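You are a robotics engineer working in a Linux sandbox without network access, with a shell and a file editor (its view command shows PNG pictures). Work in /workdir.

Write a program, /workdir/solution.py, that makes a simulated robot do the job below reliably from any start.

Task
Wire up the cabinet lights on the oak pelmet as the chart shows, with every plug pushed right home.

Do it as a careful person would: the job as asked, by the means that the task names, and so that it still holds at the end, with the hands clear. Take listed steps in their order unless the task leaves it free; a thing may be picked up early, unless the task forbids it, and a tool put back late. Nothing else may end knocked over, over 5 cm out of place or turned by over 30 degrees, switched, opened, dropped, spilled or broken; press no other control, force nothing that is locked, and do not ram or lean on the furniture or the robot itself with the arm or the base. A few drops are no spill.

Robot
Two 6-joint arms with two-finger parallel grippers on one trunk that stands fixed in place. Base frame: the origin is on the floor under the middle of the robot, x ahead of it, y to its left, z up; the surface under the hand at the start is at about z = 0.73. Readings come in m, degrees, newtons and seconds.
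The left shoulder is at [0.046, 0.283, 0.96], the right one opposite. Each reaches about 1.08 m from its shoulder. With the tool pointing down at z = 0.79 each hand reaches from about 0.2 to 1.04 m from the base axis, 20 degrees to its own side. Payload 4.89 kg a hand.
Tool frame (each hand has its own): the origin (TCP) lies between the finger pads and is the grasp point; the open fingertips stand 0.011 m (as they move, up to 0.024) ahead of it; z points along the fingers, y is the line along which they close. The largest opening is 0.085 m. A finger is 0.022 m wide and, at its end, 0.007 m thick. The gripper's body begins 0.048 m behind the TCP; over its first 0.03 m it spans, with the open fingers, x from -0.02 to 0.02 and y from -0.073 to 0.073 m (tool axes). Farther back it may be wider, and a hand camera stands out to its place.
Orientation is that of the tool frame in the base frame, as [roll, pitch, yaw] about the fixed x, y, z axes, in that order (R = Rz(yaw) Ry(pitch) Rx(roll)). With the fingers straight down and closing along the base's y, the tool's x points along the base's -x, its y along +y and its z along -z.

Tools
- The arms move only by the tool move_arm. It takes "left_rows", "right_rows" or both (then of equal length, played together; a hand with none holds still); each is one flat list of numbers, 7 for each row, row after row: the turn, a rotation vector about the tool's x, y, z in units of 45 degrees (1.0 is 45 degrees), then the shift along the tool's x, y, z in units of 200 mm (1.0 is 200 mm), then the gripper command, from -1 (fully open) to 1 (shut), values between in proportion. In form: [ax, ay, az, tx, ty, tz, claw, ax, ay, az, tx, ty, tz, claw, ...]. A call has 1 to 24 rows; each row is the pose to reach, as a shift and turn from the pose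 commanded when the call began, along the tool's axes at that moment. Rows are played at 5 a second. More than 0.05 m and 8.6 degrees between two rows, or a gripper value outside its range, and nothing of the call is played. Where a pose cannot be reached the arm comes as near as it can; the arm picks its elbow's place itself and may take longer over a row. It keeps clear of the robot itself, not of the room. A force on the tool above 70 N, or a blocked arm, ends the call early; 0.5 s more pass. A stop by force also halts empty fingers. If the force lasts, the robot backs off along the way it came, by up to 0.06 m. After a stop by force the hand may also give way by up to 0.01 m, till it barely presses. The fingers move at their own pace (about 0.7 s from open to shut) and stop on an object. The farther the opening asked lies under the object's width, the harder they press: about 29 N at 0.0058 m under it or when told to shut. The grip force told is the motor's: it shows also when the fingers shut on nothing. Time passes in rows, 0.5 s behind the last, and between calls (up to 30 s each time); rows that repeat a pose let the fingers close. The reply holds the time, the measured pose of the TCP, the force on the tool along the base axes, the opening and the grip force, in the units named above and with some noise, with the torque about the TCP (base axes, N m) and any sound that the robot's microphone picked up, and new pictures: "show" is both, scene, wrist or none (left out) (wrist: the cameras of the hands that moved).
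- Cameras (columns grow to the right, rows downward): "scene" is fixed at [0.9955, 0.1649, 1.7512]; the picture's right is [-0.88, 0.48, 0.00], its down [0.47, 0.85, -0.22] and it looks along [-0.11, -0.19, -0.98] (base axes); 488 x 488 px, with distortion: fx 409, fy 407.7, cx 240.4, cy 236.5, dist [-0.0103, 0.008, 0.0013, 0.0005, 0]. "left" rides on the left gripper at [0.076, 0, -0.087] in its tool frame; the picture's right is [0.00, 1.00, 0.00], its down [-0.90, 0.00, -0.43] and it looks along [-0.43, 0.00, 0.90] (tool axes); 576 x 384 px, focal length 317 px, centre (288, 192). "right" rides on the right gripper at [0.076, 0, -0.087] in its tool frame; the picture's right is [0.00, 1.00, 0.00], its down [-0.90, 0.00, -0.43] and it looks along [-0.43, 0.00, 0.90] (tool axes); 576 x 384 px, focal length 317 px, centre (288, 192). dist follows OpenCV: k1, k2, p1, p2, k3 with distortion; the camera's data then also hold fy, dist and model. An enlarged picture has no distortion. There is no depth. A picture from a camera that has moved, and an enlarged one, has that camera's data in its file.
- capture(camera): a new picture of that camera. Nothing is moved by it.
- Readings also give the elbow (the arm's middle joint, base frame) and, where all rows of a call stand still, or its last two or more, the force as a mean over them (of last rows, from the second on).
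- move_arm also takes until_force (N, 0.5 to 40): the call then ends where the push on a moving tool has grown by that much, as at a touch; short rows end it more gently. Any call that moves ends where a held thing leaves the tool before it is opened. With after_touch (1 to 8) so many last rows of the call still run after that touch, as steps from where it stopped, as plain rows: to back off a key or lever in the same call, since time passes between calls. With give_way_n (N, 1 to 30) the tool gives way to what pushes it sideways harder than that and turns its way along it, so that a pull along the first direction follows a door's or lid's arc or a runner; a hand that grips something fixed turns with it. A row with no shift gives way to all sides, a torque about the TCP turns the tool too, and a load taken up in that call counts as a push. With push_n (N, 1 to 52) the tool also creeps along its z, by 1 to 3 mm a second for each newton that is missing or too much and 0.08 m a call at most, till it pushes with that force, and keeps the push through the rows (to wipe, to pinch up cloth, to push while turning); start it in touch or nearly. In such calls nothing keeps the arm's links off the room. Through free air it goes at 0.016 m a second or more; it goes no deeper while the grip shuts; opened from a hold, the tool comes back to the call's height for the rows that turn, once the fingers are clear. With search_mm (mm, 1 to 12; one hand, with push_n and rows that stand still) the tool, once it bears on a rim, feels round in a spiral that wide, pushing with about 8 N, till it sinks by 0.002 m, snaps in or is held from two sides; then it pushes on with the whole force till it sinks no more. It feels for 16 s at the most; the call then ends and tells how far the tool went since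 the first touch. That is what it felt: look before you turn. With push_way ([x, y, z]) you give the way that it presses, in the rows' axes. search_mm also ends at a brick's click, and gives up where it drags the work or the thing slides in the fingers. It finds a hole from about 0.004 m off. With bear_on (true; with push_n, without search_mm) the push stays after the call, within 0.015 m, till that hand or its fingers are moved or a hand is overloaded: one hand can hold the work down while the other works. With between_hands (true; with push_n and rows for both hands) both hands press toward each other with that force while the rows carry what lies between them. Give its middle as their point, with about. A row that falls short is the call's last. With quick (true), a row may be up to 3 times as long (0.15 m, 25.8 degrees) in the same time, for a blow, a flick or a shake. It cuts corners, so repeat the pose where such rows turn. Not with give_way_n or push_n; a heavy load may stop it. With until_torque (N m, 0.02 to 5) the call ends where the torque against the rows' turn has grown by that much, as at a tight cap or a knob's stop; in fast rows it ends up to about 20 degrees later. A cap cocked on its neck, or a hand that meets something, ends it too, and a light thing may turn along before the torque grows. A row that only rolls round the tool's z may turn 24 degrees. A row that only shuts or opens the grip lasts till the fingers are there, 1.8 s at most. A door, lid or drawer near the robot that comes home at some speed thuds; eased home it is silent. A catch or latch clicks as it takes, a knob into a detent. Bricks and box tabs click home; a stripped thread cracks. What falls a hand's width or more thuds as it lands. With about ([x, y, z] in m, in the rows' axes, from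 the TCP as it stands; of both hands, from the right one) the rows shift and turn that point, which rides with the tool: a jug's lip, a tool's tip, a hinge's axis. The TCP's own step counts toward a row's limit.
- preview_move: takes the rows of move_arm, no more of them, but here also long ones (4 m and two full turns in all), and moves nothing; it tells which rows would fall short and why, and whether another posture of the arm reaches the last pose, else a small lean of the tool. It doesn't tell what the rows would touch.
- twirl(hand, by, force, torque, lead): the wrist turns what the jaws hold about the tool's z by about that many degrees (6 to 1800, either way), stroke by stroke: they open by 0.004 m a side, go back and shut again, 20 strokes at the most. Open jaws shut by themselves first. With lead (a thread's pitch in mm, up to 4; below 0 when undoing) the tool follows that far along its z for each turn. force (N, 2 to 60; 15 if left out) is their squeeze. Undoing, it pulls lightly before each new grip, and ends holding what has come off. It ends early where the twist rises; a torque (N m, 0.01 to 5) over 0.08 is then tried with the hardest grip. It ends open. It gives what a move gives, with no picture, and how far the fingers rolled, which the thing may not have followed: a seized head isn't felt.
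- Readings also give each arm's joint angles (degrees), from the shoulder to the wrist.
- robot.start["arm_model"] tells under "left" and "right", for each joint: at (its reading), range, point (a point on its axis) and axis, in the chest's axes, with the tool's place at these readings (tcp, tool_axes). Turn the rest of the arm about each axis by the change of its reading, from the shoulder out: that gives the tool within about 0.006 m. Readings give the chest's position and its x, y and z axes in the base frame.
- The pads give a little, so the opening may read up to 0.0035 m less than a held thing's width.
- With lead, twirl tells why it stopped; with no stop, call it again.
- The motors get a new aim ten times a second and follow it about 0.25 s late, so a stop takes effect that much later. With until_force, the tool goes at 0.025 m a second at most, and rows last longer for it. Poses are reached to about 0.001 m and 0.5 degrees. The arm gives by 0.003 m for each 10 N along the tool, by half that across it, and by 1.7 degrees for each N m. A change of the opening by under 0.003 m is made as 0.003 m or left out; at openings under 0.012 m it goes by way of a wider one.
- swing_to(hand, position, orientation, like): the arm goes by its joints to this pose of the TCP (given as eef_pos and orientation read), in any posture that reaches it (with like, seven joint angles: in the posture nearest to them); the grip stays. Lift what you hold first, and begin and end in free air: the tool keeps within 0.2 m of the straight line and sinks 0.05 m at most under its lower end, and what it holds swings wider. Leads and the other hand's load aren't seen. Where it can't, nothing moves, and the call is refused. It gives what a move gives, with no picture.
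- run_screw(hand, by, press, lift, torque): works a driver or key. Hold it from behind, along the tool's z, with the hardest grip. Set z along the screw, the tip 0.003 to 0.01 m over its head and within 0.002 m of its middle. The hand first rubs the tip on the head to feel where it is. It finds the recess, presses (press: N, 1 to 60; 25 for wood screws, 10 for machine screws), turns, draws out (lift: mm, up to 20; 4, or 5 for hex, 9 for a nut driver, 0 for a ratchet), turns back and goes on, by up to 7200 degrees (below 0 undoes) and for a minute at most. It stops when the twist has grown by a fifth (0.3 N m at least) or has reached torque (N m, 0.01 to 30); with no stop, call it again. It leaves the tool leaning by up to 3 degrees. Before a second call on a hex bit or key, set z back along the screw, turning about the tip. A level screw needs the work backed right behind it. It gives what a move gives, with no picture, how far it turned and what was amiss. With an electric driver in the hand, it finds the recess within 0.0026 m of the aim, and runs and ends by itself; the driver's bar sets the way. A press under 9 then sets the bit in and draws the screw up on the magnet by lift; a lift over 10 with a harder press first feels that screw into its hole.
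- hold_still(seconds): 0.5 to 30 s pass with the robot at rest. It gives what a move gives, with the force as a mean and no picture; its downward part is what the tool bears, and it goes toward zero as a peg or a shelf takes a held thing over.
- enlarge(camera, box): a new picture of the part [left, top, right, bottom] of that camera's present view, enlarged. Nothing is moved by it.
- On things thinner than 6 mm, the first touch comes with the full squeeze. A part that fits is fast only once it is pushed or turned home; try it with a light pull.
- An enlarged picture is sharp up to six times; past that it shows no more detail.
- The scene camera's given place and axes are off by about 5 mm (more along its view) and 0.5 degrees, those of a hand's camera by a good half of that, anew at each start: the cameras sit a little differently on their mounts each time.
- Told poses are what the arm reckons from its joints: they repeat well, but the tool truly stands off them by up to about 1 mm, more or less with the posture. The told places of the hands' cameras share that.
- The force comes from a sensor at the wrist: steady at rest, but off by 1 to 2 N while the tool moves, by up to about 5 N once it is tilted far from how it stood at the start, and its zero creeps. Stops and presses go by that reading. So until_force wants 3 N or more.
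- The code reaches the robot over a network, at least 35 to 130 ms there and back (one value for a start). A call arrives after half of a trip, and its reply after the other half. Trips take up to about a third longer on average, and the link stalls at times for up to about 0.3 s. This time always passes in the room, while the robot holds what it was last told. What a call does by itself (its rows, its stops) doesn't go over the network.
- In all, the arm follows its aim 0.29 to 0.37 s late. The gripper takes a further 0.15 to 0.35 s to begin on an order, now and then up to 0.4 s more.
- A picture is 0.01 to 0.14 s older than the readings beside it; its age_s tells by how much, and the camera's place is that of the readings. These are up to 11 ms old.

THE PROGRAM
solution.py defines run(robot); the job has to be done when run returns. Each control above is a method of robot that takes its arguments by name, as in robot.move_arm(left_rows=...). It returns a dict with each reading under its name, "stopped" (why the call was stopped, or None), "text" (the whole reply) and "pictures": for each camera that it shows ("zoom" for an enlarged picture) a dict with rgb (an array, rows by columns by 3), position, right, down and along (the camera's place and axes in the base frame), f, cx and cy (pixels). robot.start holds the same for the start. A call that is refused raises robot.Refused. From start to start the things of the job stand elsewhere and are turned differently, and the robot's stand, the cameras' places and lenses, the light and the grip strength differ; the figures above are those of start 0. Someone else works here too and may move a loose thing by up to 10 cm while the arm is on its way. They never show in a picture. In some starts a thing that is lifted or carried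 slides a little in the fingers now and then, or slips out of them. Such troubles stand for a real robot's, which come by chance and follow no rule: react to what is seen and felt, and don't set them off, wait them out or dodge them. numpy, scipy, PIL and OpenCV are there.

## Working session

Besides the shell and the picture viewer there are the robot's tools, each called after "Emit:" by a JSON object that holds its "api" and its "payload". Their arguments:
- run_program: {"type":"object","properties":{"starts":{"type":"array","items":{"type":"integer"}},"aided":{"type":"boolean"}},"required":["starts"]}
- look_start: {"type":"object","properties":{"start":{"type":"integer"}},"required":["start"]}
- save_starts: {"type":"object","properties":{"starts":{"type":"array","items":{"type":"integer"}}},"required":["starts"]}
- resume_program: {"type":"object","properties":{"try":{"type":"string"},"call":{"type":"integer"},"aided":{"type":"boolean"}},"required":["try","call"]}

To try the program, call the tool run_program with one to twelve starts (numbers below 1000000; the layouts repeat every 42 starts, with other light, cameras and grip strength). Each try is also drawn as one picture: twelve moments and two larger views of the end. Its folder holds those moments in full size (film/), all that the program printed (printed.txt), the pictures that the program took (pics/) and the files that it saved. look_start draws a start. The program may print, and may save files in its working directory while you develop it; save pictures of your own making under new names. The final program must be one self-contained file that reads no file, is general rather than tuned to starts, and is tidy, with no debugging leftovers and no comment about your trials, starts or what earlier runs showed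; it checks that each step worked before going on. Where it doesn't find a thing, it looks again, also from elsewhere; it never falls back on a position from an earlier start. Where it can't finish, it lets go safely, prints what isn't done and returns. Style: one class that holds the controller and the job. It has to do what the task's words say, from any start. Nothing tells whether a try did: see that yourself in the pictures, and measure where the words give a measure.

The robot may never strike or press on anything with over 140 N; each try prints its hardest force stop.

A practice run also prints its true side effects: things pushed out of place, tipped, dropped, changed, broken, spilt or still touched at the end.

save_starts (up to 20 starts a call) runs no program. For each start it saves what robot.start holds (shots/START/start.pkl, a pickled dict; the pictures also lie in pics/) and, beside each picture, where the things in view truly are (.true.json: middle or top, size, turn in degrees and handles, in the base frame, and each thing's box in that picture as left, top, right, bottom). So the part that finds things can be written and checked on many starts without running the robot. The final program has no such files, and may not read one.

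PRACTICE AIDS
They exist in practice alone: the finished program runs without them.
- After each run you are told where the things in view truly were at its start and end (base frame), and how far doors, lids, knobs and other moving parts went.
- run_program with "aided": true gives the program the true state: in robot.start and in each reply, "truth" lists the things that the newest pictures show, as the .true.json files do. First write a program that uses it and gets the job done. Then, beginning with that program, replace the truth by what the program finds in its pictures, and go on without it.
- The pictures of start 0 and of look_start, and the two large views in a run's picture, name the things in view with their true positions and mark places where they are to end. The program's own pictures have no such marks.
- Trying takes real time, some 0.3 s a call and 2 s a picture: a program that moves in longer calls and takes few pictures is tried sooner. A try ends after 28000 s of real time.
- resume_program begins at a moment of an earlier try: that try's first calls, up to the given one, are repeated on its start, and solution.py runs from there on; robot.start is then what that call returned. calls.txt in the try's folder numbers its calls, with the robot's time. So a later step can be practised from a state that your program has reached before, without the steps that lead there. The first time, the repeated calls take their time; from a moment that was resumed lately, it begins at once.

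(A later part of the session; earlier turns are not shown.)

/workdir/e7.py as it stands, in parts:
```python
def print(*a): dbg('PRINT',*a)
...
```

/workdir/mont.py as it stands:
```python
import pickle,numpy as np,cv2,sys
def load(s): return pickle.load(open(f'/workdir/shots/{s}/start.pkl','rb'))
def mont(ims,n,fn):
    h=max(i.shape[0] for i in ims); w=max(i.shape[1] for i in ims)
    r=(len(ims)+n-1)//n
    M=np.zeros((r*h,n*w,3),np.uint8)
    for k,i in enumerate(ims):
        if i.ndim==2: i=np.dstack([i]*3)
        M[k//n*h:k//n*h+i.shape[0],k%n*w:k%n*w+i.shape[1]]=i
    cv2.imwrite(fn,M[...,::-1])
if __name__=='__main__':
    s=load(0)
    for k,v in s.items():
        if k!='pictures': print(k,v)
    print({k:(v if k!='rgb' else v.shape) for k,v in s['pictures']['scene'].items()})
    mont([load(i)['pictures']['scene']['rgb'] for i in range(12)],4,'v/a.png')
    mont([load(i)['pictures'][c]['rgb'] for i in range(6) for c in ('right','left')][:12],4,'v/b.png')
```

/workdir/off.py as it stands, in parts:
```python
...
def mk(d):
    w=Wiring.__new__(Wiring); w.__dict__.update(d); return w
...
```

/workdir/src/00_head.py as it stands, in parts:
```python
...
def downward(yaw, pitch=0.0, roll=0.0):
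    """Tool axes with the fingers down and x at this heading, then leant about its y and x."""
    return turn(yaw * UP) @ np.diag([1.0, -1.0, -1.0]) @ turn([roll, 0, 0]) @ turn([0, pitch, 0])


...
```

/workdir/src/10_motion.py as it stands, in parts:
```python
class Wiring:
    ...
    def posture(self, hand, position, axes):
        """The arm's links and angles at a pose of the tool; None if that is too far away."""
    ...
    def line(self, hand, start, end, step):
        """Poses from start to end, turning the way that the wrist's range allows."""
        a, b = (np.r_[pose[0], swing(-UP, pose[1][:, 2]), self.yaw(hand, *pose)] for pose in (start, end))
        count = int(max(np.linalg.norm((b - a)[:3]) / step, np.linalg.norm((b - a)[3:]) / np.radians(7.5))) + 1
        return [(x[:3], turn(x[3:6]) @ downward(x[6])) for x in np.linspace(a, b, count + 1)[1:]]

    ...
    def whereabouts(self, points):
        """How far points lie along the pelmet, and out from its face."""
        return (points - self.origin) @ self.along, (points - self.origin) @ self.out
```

Emit:
{"api": "run_program", "payload": {"starts": [1,2,4,36]}}

```text
start 1: the program ran to its end; ended at 44 s after 54 calls; force stops 0; side effects: none; picture: runs/012_start1/film.png
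truly, at the start (base frame, m): red supply lead middle [0.581, -0.534, 0.733]; red supply plug middle [0.632, -0.453, 0.736], turned 78.0 degrees; red supply plug middle [0.593, -0.439, 0.736], turned 58.0 degrees; red supply lead middle [0.647, -0.266, 0.733]; red supply plug middle [0.68, -0.176, 0.736], turned 90.0 degrees; red supply plug middle [0.638, -0.171, 0.736], turned 69.0 degrees; white lamp lead middle [0.779, -0.202, 0.732]; white lamp plug middle [0.809, -0.071, 0.736], turned 95.0 degrees; white lamp plug middle [0.767, -0.068, 0.736], turned 85.0 degrees; white lamp lead middle [0.737, 0.21, 0.732]; white lamp plug middle [0.802, 0.091, 0.736], turned 144.0 degrees; white lamp plug middle [0.763, 0.079, 0.736], turned 117.0 degrees; white lamp lead middle [0.676, 0.145, 0.733]; white lamp plug middle [0.676, 0.012, 0.736], turned 25.0 degrees; white lamp plug middle [0.634, 0.015, 0.736], turned -2.0 degrees; wiring chart middle [0.32, -0.137, 0.863], turned 88.0 degrees
truly, at the end (base frame, m): red supply lead middle [0.581, -0.534, 0.733]; red supply plug middle [0.632, -0.453, 0.736], turned 78.0 degrees; red supply plug middle [0.593, -0.439, 0.736], turned 58.0 degrees; red supply lead middle [0.647, -0.266, 0.733]; red supply plug middle [0.68, -0.176, 0.736], turned 90.0 degrees; red supply plug middle [0.638, -0.171, 0.736], turned 69.0 degrees; white lamp lead middle [0.779, -0.202, 0.732]; white lamp plug middle [0.809, -0.071, 0.736], turned 95.0 degrees; white lamp plug middle [0.767, -0.068, 0.736], turned 85.0 degrees; white lamp lead middle [0.737, 0.21, 0.732]; white lamp plug middle [0.802, 0.091, 0.736], turned 144.0 degrees; white lamp plug middle [0.763, 0.079, 0.736], turned 117.0 degrees; white lamp lead middle [0.676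, 0.145, 0.733]; white lamp plug middle [0.676, 0.012, 0.736], turned 25.0 degrees; white lamp plug middle [0.634, 0.015, 0.736], turned -2.0 degrees

start 2: the program ran to its end; ended at 842 s after 489 calls; force stops 0; side effects: none; picture: runs/012_start2/film.png
truly, at the start (base frame, m): red supply lead middle [0.753, -0.395, 0.733]; red supply plug middle [0.741, -0.3, 0.736], turned 117.0 degrees; red supply plug middle [0.702, -0.314, 0.736], turned 97.0 degrees; red supply lead middle [0.699, -0.162, 0.733]; red supply plug middle [0.676, -0.07, 0.736], turned 124.0 degrees; red supply plug middle [0.639, -0.089, 0.736], turned 104.0 degrees; white lamp lead middle [0.79, -0.145, 0.732]; white lamp plug middle [0.768, -0.013, 0.736], turned 117.0 degrees; white lamp plug middle [0.728, -0.026, 0.736], turned 107.0 degrees; white lamp lead middle [0.692, 0.211, 0.732]; white lamp plug middle [0.79, 0.119, 0.736], turned 134.0 degrees; white lamp plug middle [0.757, 0.094, 0.736], turned 129.0 degrees; white lamp lead middle [0.609, 0.15, 0.732]; white lamp plug middle [0.64, 0.024, 0.736], turned 98.0 degrees; white lamp plug middle [0.599, 0.014, 0.736], turned 115.0 degrees; oak oil bottle middle [0.737, -0.573, 0.783], turned 90.0 degrees
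truly, at the end (base frame, m): red supply lead middle [0.669, -0.233, 0.747]; red supply plug middle [0.578, -0.198, 0.76], turned 166.0 degrees; red supply plug middle [0.578, -0.26, 0.76], turned -173.0 degrees; red supply lead middle [0.67, -0.126, 0.747]; red supply plug middle [0.578, -0.098, 0.761], turned -172.0 degrees; red supply plug middle [0.578, -0.152, 0.76], turned 127.0 degrees; white lamp lead middle [0.688, 0.118, 0.745]; white lamp plug middle [0.576, 0.261, 0.76], turned 120.0 degrees; white lamp plug middle [0.576, -0.01, 0.76], turned -172.0 degrees; white lamp lead middle [0.719, 0.124, 0.739]; white lamp plug middle [0.576, 0.034, 0.76], turned 133.0 degrees; white lamp plug middle [0.749, 0.102, 0.736], turned -109.0 degrees; white lamp lead middle [0.667, 0.053, 0.737]; white lamp plug middle [0.576, -0.054, 0.76], turned -21.0 degrees; white lamp plug middle [0.599, 0.013, 0.736], turned 38.0 degrees; care leaflet middle [0.296, -0.66, 0.863], turned 90.0 degrees

start 4: the program ran to its end; ended at 981 s after 682 calls; force stops 0; side effects: none; picture: runs/012_start4/film.png
truly, at the start (base frame, m): red supply lead middle [0.967, -0.252, 0.733]; red supply plug middle [0.977, -0.157, 0.736], turned 105.0 degrees; red supply plug middle [0.935, -0.163, 0.736], turned 84.0 degrees; red supply lead middle [0.713, -0.274, 0.733]; red supply plug middle [0.779, -0.205, 0.736], turned 67.0 degrees; red supply plug middle [0.743, -0.183, 0.736], turned 46.0 degrees; white lamp lead middle [0.794, -0.067, 0.736]; white lamp plug middle [0.749, 0.042, 0.736], turned 115.0 degrees; white lamp plug middle [0.707, 0.038, 0.736], turned 118.0 degrees; white lamp lead middle [0.895, 0.164, 0.732]; white lamp plug middle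 [0.88, 0.031, 0.736], turned 81.0 degrees; white lamp plug middle [0.84, 0.042, 0.736], turned 76.0 degrees; white lamp lead middle [0.758, 0.068, 0.732]; white lamp plug middle [0.796, -0.063, 0.736], turned -124.0 degrees; white lamp plug middle [0.754, -0.065, 0.736], turned -49.0 degrees; wiring chart middle [0.429, -0.081, 0.863], turned 88.0 degrees
truly, at the end (base frame, m): red supply lead middle [0.77, -0.28, 0.746]; red supply plug middle [0.678, -0.248, 0.76], turned -57.0 degrees; red supply plug middle [0.678, -0.31, 0.76], turned 171.0 degrees; red supply lead middle [0.77, -0.175, 0.747]; red supply plug middle [0.678, -0.148, 0.76], turned 169.0 degrees; red supply plug middle [0.678, -0.202, 0.76], turned 136.0 degrees; white lamp lead middle [0.698, 0.08, 0.764]; white lamp plug middle [0.676, 0.132, 0.76], turned 88.0 degrees; white lamp plug middle [0.676, -0.104, 0.76], turned -83.0 degrees; white lamp lead middle [0.792, 0.073, 0.746]; white lamp plug middle [0.676, -0.06, 0.76], turned 68.0 degrees; white lamp plug middle [0.682, 0.21, 0.761], turned 44.0 degrees; white lamp lead middle [0.801, 0.05, 0.741]; white lamp plug middle [0.676, -0.016, 0.76], turned 125.0 degrees; white lamp plug middle [0.676, 0.053, 0.76], turned 139.0 degrees; care leaflet middle [0.396, -0.71, 0.863], turned 90.0 degrees

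start 36: the program ran to its end; ended at 540 s after 324 calls; force stops 0; side effects: none; picture: runs/012_start36/film.png
truly, at the start (base frame, m): red supply lead middle [0.446, 0.286, 0.733]; red supply plug middle [0.472, 0.194, 0.736], turned -155.0 degrees; red supply plug middle [0.509, 0.215, 0.736], turned -61.0 degrees; red supply lead middle [0.626, 0.222, 0.733]; red supply plug middle [0.612, 0.127, 0.736], turned -78.0 degrees; red supply plug middle [0.654, 0.131, 0.736], turned -99.0 degrees; white lamp lead middle [0.509, 0.175, 0.732]; white lamp plug middle [0.489, 0.042, 0.736], turned -70.0 degrees; white lamp plug middle [0.531, 0.043, 0.736], turned -91.0 degrees; white lamp lead middle [0.639, -0.252, 0.734]; white lamp plug middle [0.547, -0.156, 0.736], turned -60.0 degrees; white lamp plug middle [0.582, -0.128, 0.736], turned -54.0 degrees; white lamp lead middle [0.617, -0.233, 0.732]; white lamp plug middle [0.639, -0.1, 0.736], turned 82.0 degrees; white lamp plug middle [0.679, -0.113, 0.736], turned -73.0 degrees
truly, at the end (base frame, m): red supply lead middle [0.633, 0.102, 0.74]; red supply plug middle [0.722, 0.198, 0.76], turned 3.0 degrees; red supply plug middle [0.55, -0.026, 0.736], turned -30.0 degrees; red supply lead middle [0.63, 0.124, 0.746]; red supply plug middle [0.722, 0.098, 0.76], turned -78.0 degrees; red supply plug middle [0.721, 0.152, 0.76], turned -37.0 degrees; white lamp lead middle [0.606, -0.053, 0.743]; white lamp plug middle [0.724, -0.182, 0.76], turned 94.0 degrees; white lamp plug middle [0.724, 0.054, 0.76], turned 120.0 degrees; white lamp lead middle [0.611, -0.125, 0.746]; white lamp plug middle [0.724, 0.01, 0.76], turned -170.0 degrees; white lamp plug middle [0.724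, -0.261, 0.76], turned 86.0 degrees; white lamp lead middle [0.599, -0.097, 0.74]; white lamp plug middle [0.724, -0.034, 0.76], turned -110.0 degrees; white lamp plug middle [0.724, -0.103, 0.76], turned -43.0 degrees; wiring chart middle [0.975, 0.064, 0.863], turned -91.0 degrees
```

```bash
cd /workdir; cat > s.sh <<'E'
#!/bin/bash
# brief summary of a batch
for d in runs/$1_*; do echo "== $d takes $(grep -c ^TAKE $d/out.txt) snaps $(grep -c '^ push' $d/out.txt)"; grep -E "^(PRINT|CRASH|SLID|NOSNAP|LAID|TOW|END|[A-Za-z]*Error)" $d/out.txt | cut -c1-150 | uniq -c; grep -o "'heard': '[^']*'" $d/out.txt | sort | uniq -c | tr '\n' ' '; echo; done
E
chmod +x s.sh; ./s.sh 012
```

```text
== runs/012_start1 takes 0 snaps 0
      1 PRINT Not done, as stopped in row 20 (left hand): the arm was blocked (forearm on something outside); the commanded pose is now the measured one: sock
      1 PRINT The hands could not be drawn clear: stopped in row 2 (left hand): the arm was blocked (forearm on something outside); the commanded pose is now 
      1 END 43.9 [ 0.5612 -0.1271  0.73  ] [0.0063 1.     0.    ]

== runs/012_start2 takes 21 snaps 8
      1 PRINT Trying again: something is in the fingers' way.
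      1 PRINT Trying again: stopped in row 3 (left hand): the arm was blocked (forearm on something outside); the commanded pose is now the measured one.
      1 PRINT Trying again: something is in the fingers' way.
      1 PRINT Trying again: the plug is not where it was seen.
      3 PRINT Trying again: something is in the fingers' way.
      1 PRINT Trying again: there is no room to take the plug.
      1 PRINT Trying again: the plug is not where it was seen.
      1 PRINT Trying again: there is no room to take the plug.
      2 PRINT Trying again: something is in the fingers' way.
      1 PRINT Trying again: there is no room to take the plug.
      1 PRINT Not done, as too many tries failed: sockets [8, 9], counted from the driver, have no plug home.
      1 END 841.6 [ 0.565  -0.005   0.7296] [0.0001 1.     0.    ]
      8 'heard': 'snap' 
== runs/012_start36 takes 9 snaps 9
      6 PRINT Trying again: no arm reaches a place to look from.
      3 PRINT Trying again: the right arm has no clear way.
      1 PRINT Trying again: no arm reaches a place to look from.
      4 PRINT Trying again: the right arm has no clear way.
      1 PRINT Trying again: no arm reaches a place to look from.
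      4 PRINT Trying again: the right arm has no clear way.
      1 PRINT Not done, as too many tries failed: sockets [1], counted from the driver, have no plug home.
      1 PRINT The hands could not be drawn clear: the right arm has no clear way.
      1 END 540.4 [0.7347 0.0259 0.73  ] [ 0.0014 -1.     -0.    ]
      9 'heard': 'snap' 
== runs/012_start4 takes 29 snaps 10
      1 NOSNAP [-3.5  0.1  0.8] [ 0.   1.  -0.3] False [-0.8  0.2  1.1] [-0.1  1.6 -0.2] False
      1 NOSNAP [-3.8 -0.3  0.4] [-0.1 -0.2  0.2] False [-0.3 -0.1  1.2] [-0.1  0.8  0.3] False
      1 NOSNAP [-4.7  0.4  0.6] [0.2 0.  0. ] False [0.1 0.2 1.5] [0.2 2.2 0. ] False
      1 NOSNAP [-4.1  0.1  0.4] [ 0.3 -0.1  0.2] False [ 0.1 -0.   1. ] [0.3 2.2 0.4] False
      1 PRINT Trying again: the plug does not go home.
      1 PRINT Trying again: the plug is not where it was seen.
      2 PRINT Trying again: stopped in row 5 (left hand): the held thing left the tool; the commanded pose is now the measured one.
      1 PRINT Trying again: the plug is not where it was seen.
      1 PRINT Trying again: stopped in row 6 (left hand): the held thing left the tool; the commanded pose is now the measured one.
      1 PRINT Trying again: the plug is not where it was seen.
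      1 NOSNAP [-4.7 -0.4  0.4] [-0.1  1.7 -0.2] False [-2.4 -0.1  2.3] [-0.3  4.3 -0.4] False
      1 PRINT Trying again: the plug is not where it was seen.
      1 PRINT Trying again: stopped in row 5 (left hand): the held thing left the tool; the commanded pose is now the measured one.
      1 PRINT Trying again: the plug is not where it was seen.
      1 PRINT Trying again: stopped in row 5 (left hand): the held thing left the tool; the commanded pose is now the measured one.
      2 PRINT Trying again: the plug is not where it was seen.
      1 PRINT Trying again: stopped in row 6 (left hand): the held thing left the tool; the commanded pose is now the measured one.
      4 PRINT Trying again: the plug is not where it was seen.
      1 PRINT Trying again: stopped in row 6 (left hand): the held thing left the tool; the commanded pose is now the measured one.
      1 PRINT Trying again: the plug is not where it was seen.
      1 PRINT Not done, as too many tries failed: sockets [10], counted from the driver, have no plug home.
      1 END 980.5 [ 0.6653 -0.0773  0.7306] [-0.0015  1.     -0.    ]
     10 'heard': 'snap' 
```

```bash
cd /workdir; cut -c1-420 runs/012_start1/out.txt; tail -8 runs/012_start1/calls.txt | cut -c1-250; grep -B6 -A3 "blocked" runs/012_start2/out.txt | cut -c1-260 | head -24; ls runs/012_start1/film
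```

```text
   # 53 42.8 left {} stopped in row 20 (left hand): the arm was blocked (forearm on something ou [0.4547, 0.4406, 1.1228] [-179.9, -0.7, -176.2] [-0.6, 0.9, -0.8] 0.0853 {'the left forearm leant on something, up to 34 N': '', 'stops so far': 1, 'stopped in row 20 (left hand)': 'the arm was blocked (forearm on something outside); the commanded pose is now the measured one'}
PRINT Not done, as stopped in row 20 (left hand): the arm was blocked (forearm on something outside); the commanded pose is now the measured one: sockets [1, 2, 3, 4, 5, 6, 7, 8, 9, 10], counted from the driver, have no plug home.
   # 54 43.9 left {} stopped in row 2 (left hand): the arm was blocked (forearm on something out [0.4525, 0.4532, 1.1262] [-179.9, -0.4, -178.1] [-0.3, -0.9, 0.2] 0.0853 {'the left forearm leant on something, up to 25 N': '', 'stops so far': 2, 'stopped in row 2 (left hand)': 'the arm was blocked (forearm on something outside); the commanded pose is now the measured one'}
PRINT The hands could not be drawn clear: stopped in row 2 (left hand): the arm was blocked (forearm on something outside); the commanded pose is now the measured one.
END 43.9 [ 0.5612 -0.1271  0.73  ] [0.0063 1.     0.    ]
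47 36.4 s move_arm
48 36.5 s capture
49 36.7 s enlarge
50 36.8 s enlarge
51 36.9 s enlarge
52 37.1 s enlarge
53 42.8 s move_arm
54 43.9 s move_arm
   # 315 555.6 left {'until_force': 4} stopped in row 9 (left hand): the force on the tool changed by as much as w [0.7436, 0.1092, 0.7674] [179.8, 0.0, -50.1] [-0.9, 0.2, 1.6] 0.0192 {'stopped in row 9 (left hand)': "the force on the tool changed by as much a
PRINT Trying again: something is in the fingers' way.
survey 9 left call 324 t 562.3 [0, 1, 2, 3, 4, 5, 6, 9]
  seen white (109,183,130)>3:74 (534,258,-179)>2:74 S(-49,13,0)>1:74 S(38,13,0)>0:74
TAKE white [535. 259.] -> 8 left 4.2 True
   # 325 572.5 left {}  [0.7807, 0.5137, 0.8617] [-179.9, -0.1, -7.5] [-0.2, -0.1, -0.6] 0.0853 {'the left forearm leant on something, up to 12 N': ''}
   # 326 574.5 left {} stopped in row 3 (left hand): the arm was blocked (forearm on something out [0.7845, 0.5058, 0.8576] [-179.7, -0.4, -2.2] [-0.8, 0.3, -1.0] 0.0853 {'the left forearm leant on something, up to 81 N': '', 'hardest press of base, trunk or a
PRINT Trying again: stopped in row 3 (left hand): the arm was blocked (forearm on something outside); the commanded pose is now the measured one.
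   # 327 580.2 left {}  [0.6693, 0.0144, 1.0958] [-179.6, 2.6, -172.9] [-0.1, 0.5, -0.7] 0.0853 {'hardest press of base, trunk or arm so far': '80 N', 'stops so far': 1}
   # 328 581.6 left {}  [0.6645, -0.0069, 1.1066] [-180.0, 2.6, -179.9] [-0.5, -0.2, -0.4] 0.0853 {'hardest press of base, trunk or arm so far': '80 N', 'stops so far': 1}
survey 10 left call 335 t 581.6 [0, 1, 2, 3, 4, 5, 6, 9]
00_0s.png
01_7s.png
02_7s.png
03_17s.png
04_22s.png
05_22s.png
06_28s.png
07_28s.png
08_33s.png
09_43s.png
10_43s.png
11_44s.png
```

View /workdir/runs/012_start1/film.png

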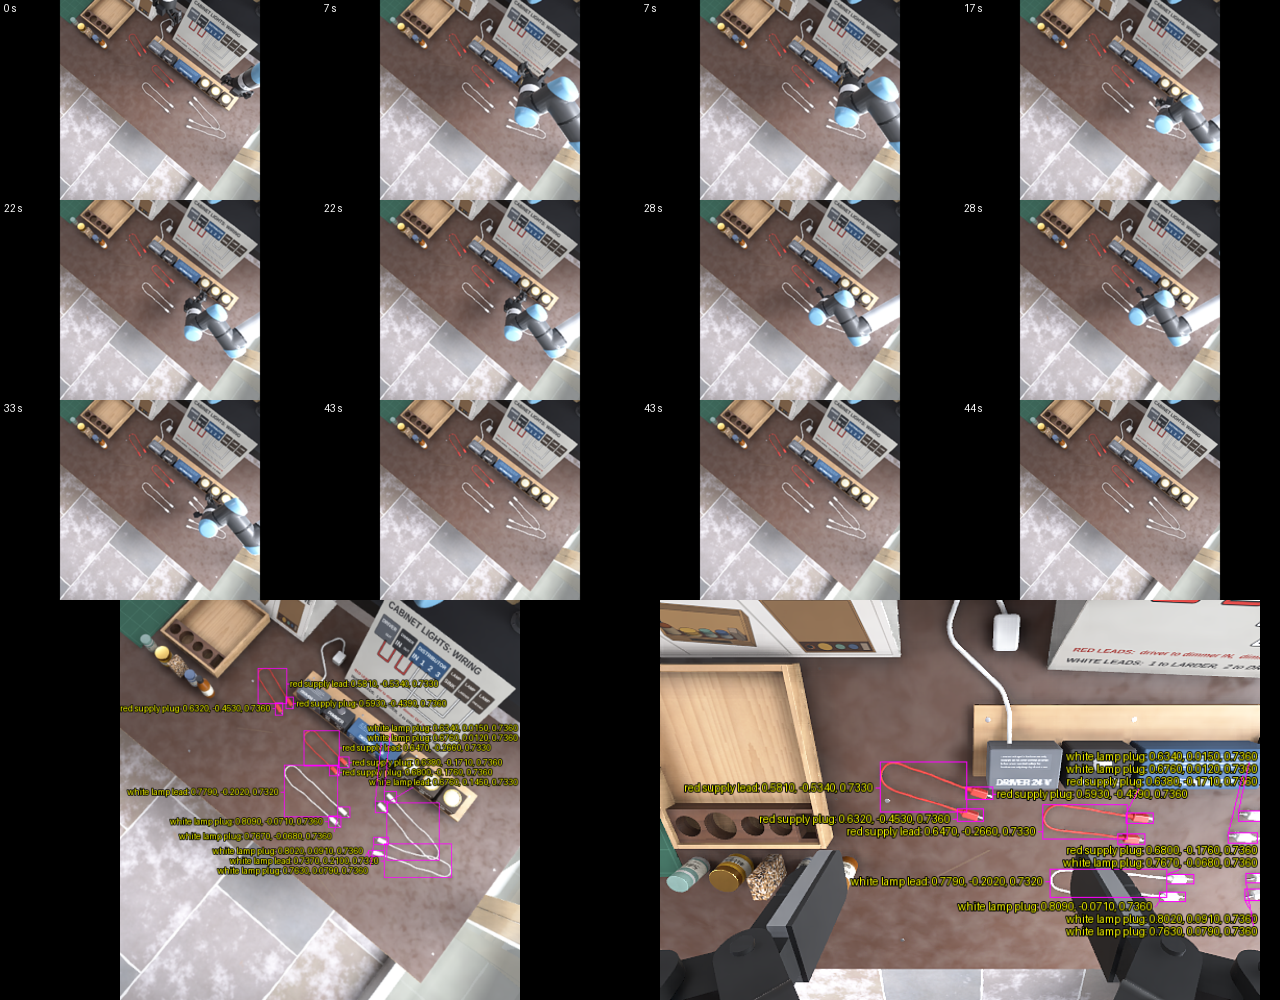

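```bash
cd /workdir && cat > a12.py <<'E'
from off import *
from mont import load
for s,p,o in ((1,[0.4547, 0.4406, 1.1228],[-179.9,-0.7,-176.2]),(2,[0.7807,0.5137,0.8617],[-179.9,-.1,-7.5])):
    K,d=pickle.load(open(f'runs/012_start{s}/log.pkl','rb')); w=mk(d)
    P=w.posture('left',np.array(p),Rotation.from_euler('xyz',o,degrees=True).as_matrix())
    print(s,np.degrees(P.pan),P.links[[0,29,30,59]],w.whereabouts(P.links[[0,29,30,59]]))
a=w.arms['left']; print(a.base,a.offsets,a.upper,a.fore,a.tool,a.wrist,np.degrees(a.limits).T); print(w.arms['right'].offsets)
print(np.array([[load(i)['left_eef_pos'][1],load(i)['right_eef_pos'][1],load(i)['left_elbow'][1]] for i in range(42)]).T.round(2))
mont([load(i)['pictures'][c]['rgb'] for i,c in ((1,'left'),(2,'left'),(36,'right'),(5,'scene'),(9,'scene'),(17,'scene'))],3,'v/a.png')
E
python a12.py
```

```text
1 22.71871442197323 [[ 0.1134  0.2928  0.9597]
 [ 0.0053  0.2476  1.3682]
 [-0.048   0.3748  1.3682]
 [ 0.3136  0.5262  1.3661]] (array([0.4171, 0.3712, 0.4981, 0.6518]), array([-0.4504, -0.5582, -0.6123, -0.2517]))
2 18.015707780430834 [[0.1025 0.2888 0.9599]
 [0.358  0.3719 1.2892]
 [0.3154 0.5031 1.2892]
 [0.6437 0.6099 1.1035]] (array([0.2937, 0.3769, 0.5081, 0.6149]), array([-0.4625, -0.207 , -0.2497,  0.0786]))
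[0.0598 0.42   0.9599] [ 0.     -0.138  -0.138  -0.007  -0.007  -0.1341 -0.1341] 0.42503785248984854 0.3919866562461275 0.24207167042251776 0.10000919999999998 [[-170.  -95.    0.    2.  -66. -170. -175.]
 [ 170.  112.    0.  164.  273.  170.  175.]]
[0.     0.138  0.138  0.007  0.007  0.134  0.1341]
[[ 0.23  0.1   0.26  0.24  0.23  0.37  0.26  0.19  0.21  0.16  0.29  0.27  0.27  0.18  0.28  0.23  0.25  0.25  0.13  0.16  0.21  0.29  0.24  0.31  0.21  0.35  0.37  0.23  0.33  0.26  0.3   0.25
   0.3   0.14  0.21  0.32  0.25  0.22  0.18  0.4   0.19  0.27]
 [-0.25 -0.35 -0.34 -0.4  -0.27 -0.28 -0.29 -0.17 -0.21 -0.36 -0.35 -0.28 -0.28 -0.21 -0.31 -0.3  -0.19 -0.15 -0.36 -0.4  -0.29 -0.23 -0.29 -0.28 -0.28 -0.28 -0.28 -0.31 -0.2  -0.16 -0.32 -0.19
  -0.25 -0.32 -0.26 -0.28 -0.21 -0.26 -0.29 -0.28 -0.33 -0.38]
 [ 0.4   0.38  0.41  0.4   0.4   0.42  0.41  0.41  0.41  0.4   0.41  0.41  0.41  0.39  0.41  0.4   0.41  0.41  0.39  0.4   0.41  0.41  0.4   0.41  0.4   0.43  0.43  0.41  0.42  0.41  0.42  0.41
   0.42  0.4   0.4   0.42  0.41  0.41  0.4   0.44  0.39  0.41]]
```

View /workdir/v/a.png

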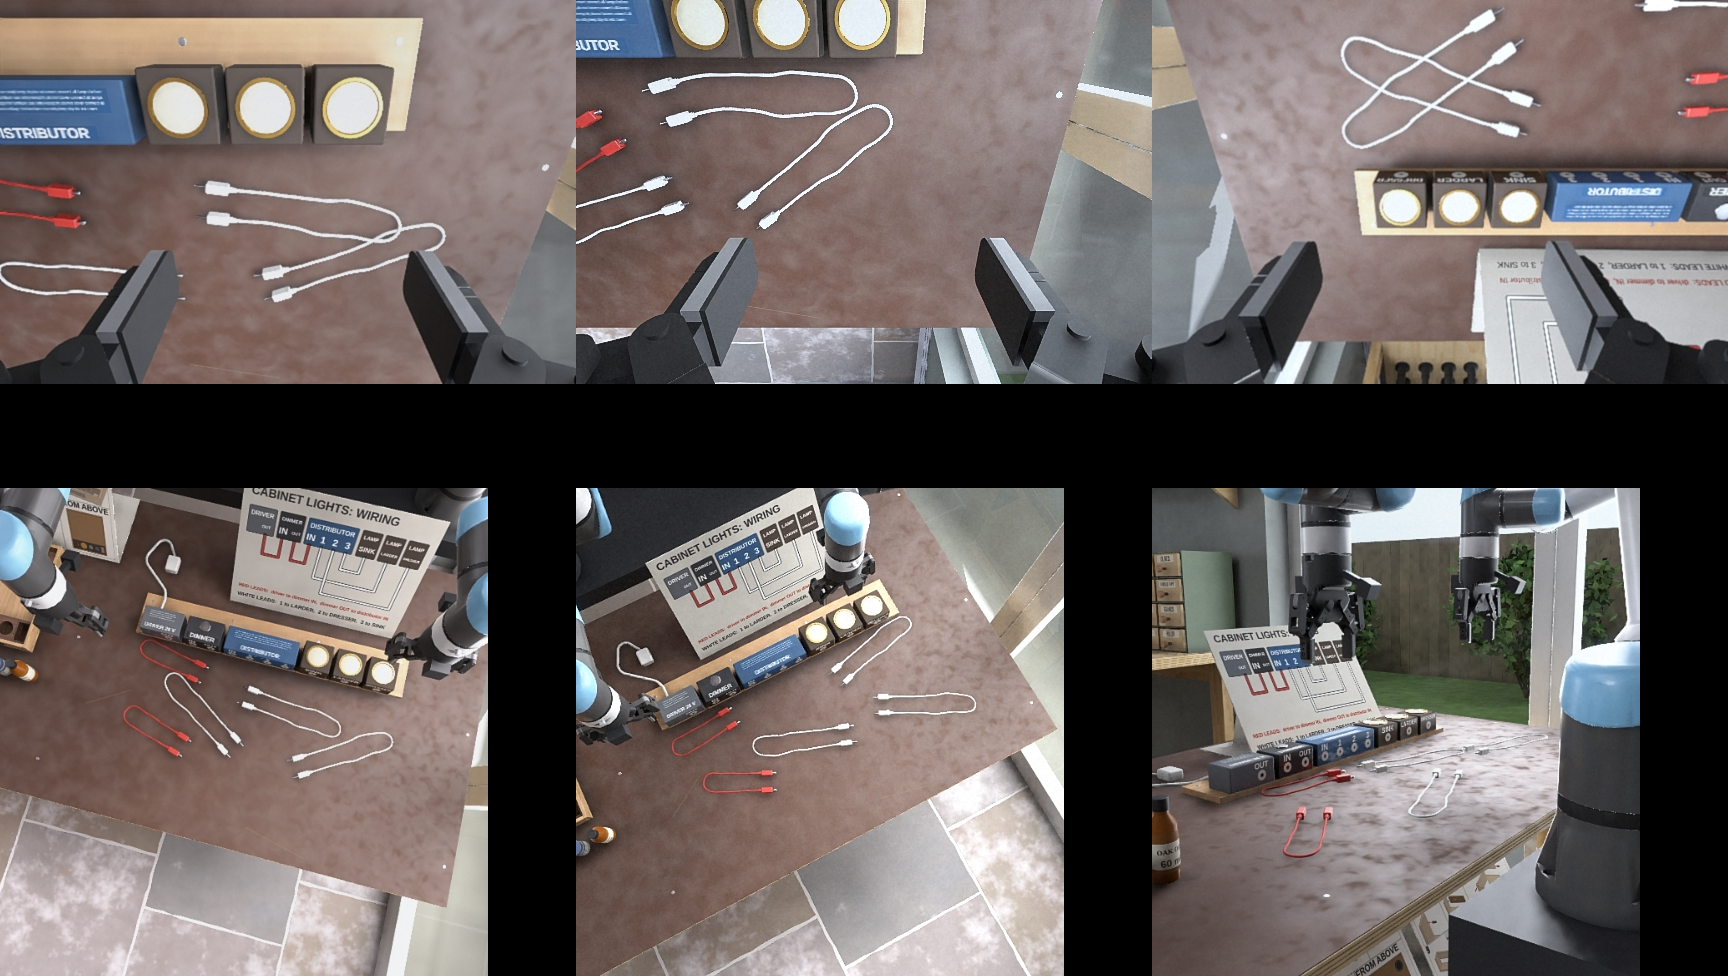

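```bash
cd /workdir
cat > b.sh <<'E'
#!/bin/bash
grep -vE "^  fit|^   #|^ held" runs/$1/out.txt | cut -c1-${2:-200}
E
chmod +x b.sh; ./b.sh 012_start36 | head -75
```

```text
PRINT Trying again: no arm reaches a place to look from.
survey 0 right call 100 t 74.4 []
  seen red (-105,80,-85)>2:219 (-190,225,-60)>3:219 (-102,122,-85)>0:219 (-169,262,-60)>1:219
  seen white (-18,245,-90)>2:203 (184,186,119)>4:15 (-19,203,-90)>0:203 (141,55,74)>5:15 (155,151,124)>1:15 (127,96,69)>3:15
TAKE red [-106.   80.] -> 2 right 1.2 True
 took 1.1 True [ 5.7  0.  19.2] [180.   -0.3   0. ] 0.0124
 push [-4.8 -0.5  0.3] [0.5 0.9 0.6] False [-0.5 -0.3  0.3] [0.4 1.4 0.6] True
survey 1 left call 127 t 138.9 [2]
  seen red (-169,263,-65)>2:243 (-49,95,-50)>3:243 (-190,225,-60)>0:243 S(-126,12,0)>1:243
  seen white (-18,245,-90)>1:203 (-19,203,-90)>0:203 (184,186,119)>3:18 (156,150,124)>2:18 (129,96,69)>5:18 (142,56,74)>4:18
TAKE red [-49.  96.] -> 3 left 0.6 True
 took 0.5 True [-5.7  0.  18.9] [180.  -0. 180.] 0.0124
 push [-0.1 -0.1 -0. ] [0.3 0.7 0. ] True [-0.1 -0.2 -0.1] [0.4 1.  0.1] True
PRINT Trying again: no arm reaches a place to look from.
survey 2 right call 154 t 187.2 [2, 3]
  seen red (-190,225,-60)>1:inf (-169,262,-60)>0:inf
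  seen white (184,186,119)>3:18 (-19,203,-90)>2:201 (-18,245,-90)>1:201 (155,151,124)>0:18 (127,96,69)>5:18 (141,55,74)>4:18
TAKE white [-19. 203.] -> 4 right 1.3 True
 took 1.1 True [ 5.5  0.  19. ] [180.   0.   0.] 0.0124
 push [-4.5 -0.2  0.5] [-0.1  1.   0.4] False [-0.3 -0.2  0.4] [-0.2  1.2  0.3] True
survey 3 right call 179 t 239.8 [2, 3, 4]
  seen red (-183,207,-60)>1:inf (-170,262,-60)>0:inf
  seen white (183,186,119)>1:14 (155,151,124)>0:14 (127,96,69)>3:14 (141,55,74)>2:14 (-18,246,-80)>5:200 S(-28,13,0)>4:200
TAKE white [-18. 246.] -> 8 right 1.1 True
 took 1.1 True [-5.3 -0.  19.2] [180.   -0.3 180. ] 0.0124
 push [-5.4 -0.2  0.5] [-0.3  0.6  0.2] False [-0.3  0.2  0.6] [-0.3  1.   0.2] True
PRINT Trying again: no arm reaches a place to look from.
survey 4 right call 203 t 292.4 [2, 3, 4, 8]
  seen red (-137,286,174)>1:inf (48,184,-105)>0:inf
  seen white (183,186,119)>1:17 (155,151,124)>0:17 (127,96,69)>3:17 (140,55,74)>2:17
TAKE white [141.  56.] -> 7 right 2.3 True
 took 2.1 True [-6.2  0.  19.1] [180.   0. 180.] 0.0124
 push [-0.5  0.1  0.3] [-0.1  0.7 -0.1] True [-0.4  0.   0.1] [-0.2  1.   0. ] True
PRINT Trying again: no arm reaches a place to look from.
survey 5 right call 228 t 335.3 [2, 3, 4, 7, 8]
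  seen red (-137,286,174)>1:inf (48,184,-105)>0:inf
  seen white (183,186,119)>2:62 (127,96,69)>3:62 (155,152,119)>0:62 S(128,13,0)>1:62
TAKE white [128.  96.] -> 6 right 0.9 True
 took 0.9 True [-6.2 -0.  19.6] [180.    0.2 180. ] 0.0124
 push [-4.2 -0.1  0.5] [-0.2  0.8 -0.2] False [-0.3  0.2  0.8] [-0.3  1.  -0.2] True
PRINT Trying again: no arm reaches a place to look from.
survey 6 right call 253 t 382.7 [2, 3, 4, 6, 7, 8]
  seen red (47,183,-105)>1:inf (-137,286,174)>0:inf
  seen white (183,185,119)>1:inf (157,152,124)>0:inf
TAKE white [157. 152.] -> 9 right 3.7 True
 took 3.0 True [-6.6  0.  19.7] [180.  -0. 180.] 0.0124
 push [-4.5  0.2 -0. ] [ 0.3  0.5 -0.2] False [0.3 0.1 0.4] [ 0.3  0.8 -0.2] True
PRINT Trying again: no arm reaches a place to look from.
survey 7 right call 278 t 434.5 [2, 3, 4, 6, 7, 8, 9]
  seen red (49,184,-105)>1:inf (-136,286,174)>0:inf
  seen white (196,186,94)>1:inf S(286,13,0)>0:inf
TAKE white [197. 186.] -> 5 right 5.6 True
 took 5.4 True [-6.3  0.  22.1] [180.    0.2 180. ] 0.0124
 push [-2.9 -0.1  0.3] [-0.3  0.9 -0.1] False [-0.4  0.   0.3] [-0.3  1.1 -0.1] True
survey 8 left call 304 t 483.6 [2, 3, 4, 5, 6, 7, 8, 9]
  seen red (-138,287,169)>None:inf
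TAKE red [-139.  287.] -> 1 right 4.3 True
 took 3.8 True [-5.7  0.  19.3] [180.   0. 180.] 0.0124
 push [-4.2 -0.2  0.2] [ 0.1  1.  -0.1] False [ 0.1 -0.1  0.1] [-0.   1.3 -0.1] True
PRINT Trying again: the right arm has no clear way.
PRINT Trying again: the right arm has no clear way.
PRINT Trying again: the right arm has no clear way.
PRINT Trying again: no arm reaches a place to look from.
PRINT Trying again: the right arm has no clear way.
PRINT Trying again: the right arm has no clear way.
PRINT Trying again: the right arm has no clear way.
PRINT Trying again: the right arm has no clear way.
PRINT Trying again: no arm reaches a place to look from.
PRINT Trying again: the right arm has no clear way.
PRINT Trying again: the right arm has no clear way.
PRINT Trying again: the right arm has no clear way.
PRINT Trying again: the right arm has no clear way.
PRINT Not done, as too many tries failed: sockets [1], counted from the driver, have no plug home.
PRINT The hands could not be drawn clear: the right arm has no clear way.
END 540.4 [0.7347 0.0259 0.73  ] [ 0.0014 -1.     -0.    ]
```

View /workdir/runs/012_start36/film.png

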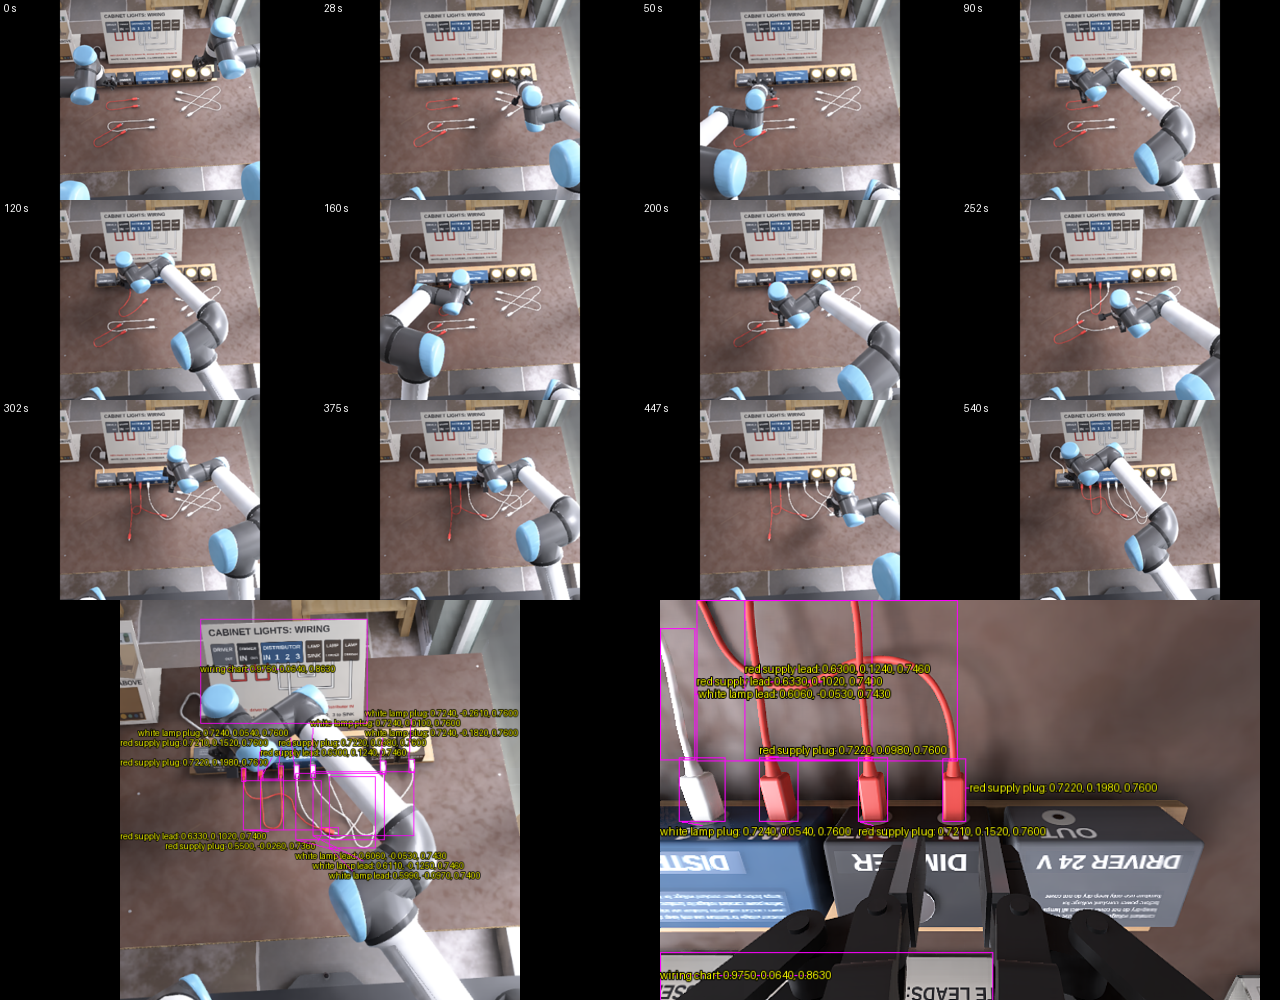

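```bash
cd /workdir && grep "^   #" runs/012_start36/out.txt | tail -1 | cut -c1-220; cat > a12.py <<'E'
from off import *
K,d=pickle.load(open(f'runs/012_start36/log.pkl','rb')); w=mk(d)
a=(np.array([.7155,.198,.845]),downward(np.pi)); b=(np.array([.45,-.47,1.13]),downward(np.pi))
for p in [a]+w.line('right',a,b,.045)[:6]:
    P=w.posture('right',*p); print(p[0],P and (np.degrees([P.bend,P.twist]),np.linalg.norm(np.cross(P.links - w.ridge[0], w.ridge[1]), axis=1).min()))
print(w.parked)
E
python a12.py; ./b.sh 012_start2 170 | grep -vE "^ push|^ took" | sed -n '1,60p'
```

```text
   # 320 534.6 right {'until_force': 24}  [0.7166, 0.1984, 0.7798] [-179.8, -1.8, -179.9] [-19.0, -4.8, 2.0] 0.0124 {'heard': 'snap'}
[0.7155 0.198  0.845 ] (array([ 22.5836, -34.7795]), 0.3290925956461687)
[0.7007 0.1609 0.8608] (array([ 39.911 , -33.3027]), 0.3513178776842914)
[0.686  0.1238 0.8767] (array([ 51.5635, -31.7017]), 0.37413093371636436)
[0.6713 0.0867 0.8925] (array([ 60.8494, -29.962 ]), 0.3975154339819724)
[0.6565 0.0496 0.9083] (array([ 68.6914, -28.0671]), 0.4214668044194125)
[0.6418 0.0124 0.9242] (array([ 75.4953, -25.9984]), 0.4459897458554095)
[ 0.627  -0.0247  0.94  ] (array([ 81.4733, -23.7349]), 0.4710957936940309)
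{'left'}
survey 0 right call 104 t 96.7 []
  seen red (-293,176,-69)>3:216 (-63,111,-64)>2:216 (-81,74,-64)>1:216 (-307,137,-69)>0:216
  seen white (33,74,105)>1:108 (23,33,105)>0:108 (-7,203,-69)>3:203 (-21,163,-69)>2:203 (129,224,130)>5:108 (103,191,130)>4:108
TAKE red [-82.  74.] -> 2 right 0.8 True
survey 1 right call 130 t 152.4 [2]
  seen red (-307,137,-69)>2:260 (-64,112,-54)>3:260 (-293,177,-69)>0:260 S(-146,12,0)>1:260
  seen white (34,74,105)>1:146 (22,33,105)>0:146 (-7,203,-69)>3:242 (-21,163,-69)>2:242 (129,224,130)>5:146 (103,191,130)>4:146
TAKE red [-64. 112.] -> 3 right 0.6 True
survey 2 right call 157 t 223.0 [2, 3]
  seen red (-293,176,-69)>1:inf (-308,137,-69)>0:inf
  seen white (23,33,105)>1:150 (33,74,105)>0:150 (-8,203,-69)>3:241 (-21,163,-69)>2:241 (128,224,130)>5:150 (102,191,130)>4:150
TAKE white [34. 74.] -> 4 right 1.6 True
survey 3 left call 183 t 276.1 [2, 3, 4]
  seen red (-309,137,-69)>1:inf (-296,177,-69)>0:inf
  seen white (-23,164,-69)>1:237 (-10,203,-69)>0:237 (126,224,130)>4:237 (20,33,100)>5:237 (100,191,130)>2:237 S(-49,13,0)>3:237
TAKE red [-310.  138.] -> 0 right 0.9 True
survey 4 right call 208 t 338.1 [0, 2, 3, 4]
  seen red (-229,210,-114)>1:inf S(-254,12,0)>0:inf
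  seen white (-7,203,-69)>1:236 (-21,163,-69)>0:236 (21,33,105)>5:236 (128,224,130)>4:239 (102,191,130)>3:239 S(-47,12,0)>2:236
TAKE red [-230.  210.] -> 1 right 1.9 True
survey 5 left call 234 t 390.1 [0, 1, 2, 3, 4]
  seen white (-10,203,-69)>2:240 (126,224,130)>4:239 (-23,164,-69)>0:240 (20,32,100)>5:239 (100,191,130)>1:239 S(-49,13,0)>3:239
TAKE white [-24. 164.] -> 5 left 0.9 True
survey 6 left call 260 t 443.6 [0, 1, 2, 3, 4, 5]
  seen white (-8,204,-64)>5:69 (127,224,130)>3:240 (20,33,105)>4:69 (100,191,130)>1:240 S(-49,13,0)>2:69 S(-5,13,0)>0:69
TAKE white [ -9. 204.] -> 9 left 0.8 True
survey 7 left call 284 t 489.5 [0, 1, 2, 3, 4, 5, 9]
  seen white (127,224,130)>2:233 (20,33,105)>3:233 (107,185,130)>0:233 S(-49,13,0)>1:233
TAKE white [127. 225.] -> 6 left 2.3 True
survey 8 left call 309 t 537.9 [0, 1, 2, 3, 4, 5, 6, 9]
  seen white (109,183,130)>3:168 (20,33,100)>2:168 S(-49,13,0)>1:168 S(38,13,0)>0:168
TAKE white [110. 183.] -> 7 left 8.8 True
PRINT Trying again: something is in the fingers' way.
survey 9 left call 324 t 562.3 [0, 1, 2, 3, 4, 5, 6, 9]
  seen white (109,183,130)>3:74 (534,258,-179)>2:74 S(-49,13,0)>1:74 S(38,13,0)>0:74
TAKE white [535. 259.] -> 8 left 4.2 True
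PRINT Trying again: stopped in row 3 (left hand): the arm was blocked (forearm on something outside); the commanded pose is now the measured one.
survey 10 left call 335 t 581.6 [0, 1, 2, 3, 4, 5, 6, 9]
  seen white (110,184,135)>3:138 (19,33,100)>2:138 S(-49,13,0)>1:138 S(38,13,0)>0:138
TAKE white [110. 185.] -> 7 left 9.4 True
PRINT Trying again: something is in the fingers' way.
survey 11 left call 352 t 616.3 [0, 1, 2, 3, 4, 5, 6, 9]
  seen white (539,17,0)>2:74 (108,183,130)>3:74 S(-49,13,0)>0:74 S(38,13,0)>1:74
TAKE white [540.  17.] -> 8 left 4.2 True
PRINT Trying again: the plug is not where it was seen.
survey 12 right call 363 t 631.8 [0, 1, 2, 3, 4, 5, 6, 9]
  seen white (22,33,105)>2:74 (111,183,130)>3:74 S(-47,12,0)>0:74 S(40,13,0)>1:74
TAKE white [112. 183.] -> 7 right 8.5 True
PRINT Trying again: something is in the fingers' way.
survey 13 left call 380 t 661.0 [0, 1, 2, 3, 4, 5, 6, 9]
  seen white (109,183,130)>3:160 (20,33,100)>2:160 S(-49,13,0)>1:160 S(38,13,0)>0:160
TAKE white [109. 184.] -> 7 left 8.7 True
PRINT Trying again: something is in the fingers' way.
survey 14 left call 395 t 685.0 [0, 1, 2, 3, 4, 5, 6, 9]
  seen white (109,183,130)>3:163 (20,33,100)>2:163 S(-49,13,0)>1:163 S(38,13,0)>0:163
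TAKE white [109. 183.] -> 7 left 8.4 True
PRINT Trying again: something is in the fingers' way.
survey 15 left call 411 t 712.1 [0, 1, 2, 3, 4, 5, 6, 9]
  seen white (110,184,135)>3:156 (20,33,100)>2:156 S(-49,13,0)>1:156 S(38,13,0)>0:156
TAKE white [20. 34.] -> 8 left 29.8 False
```

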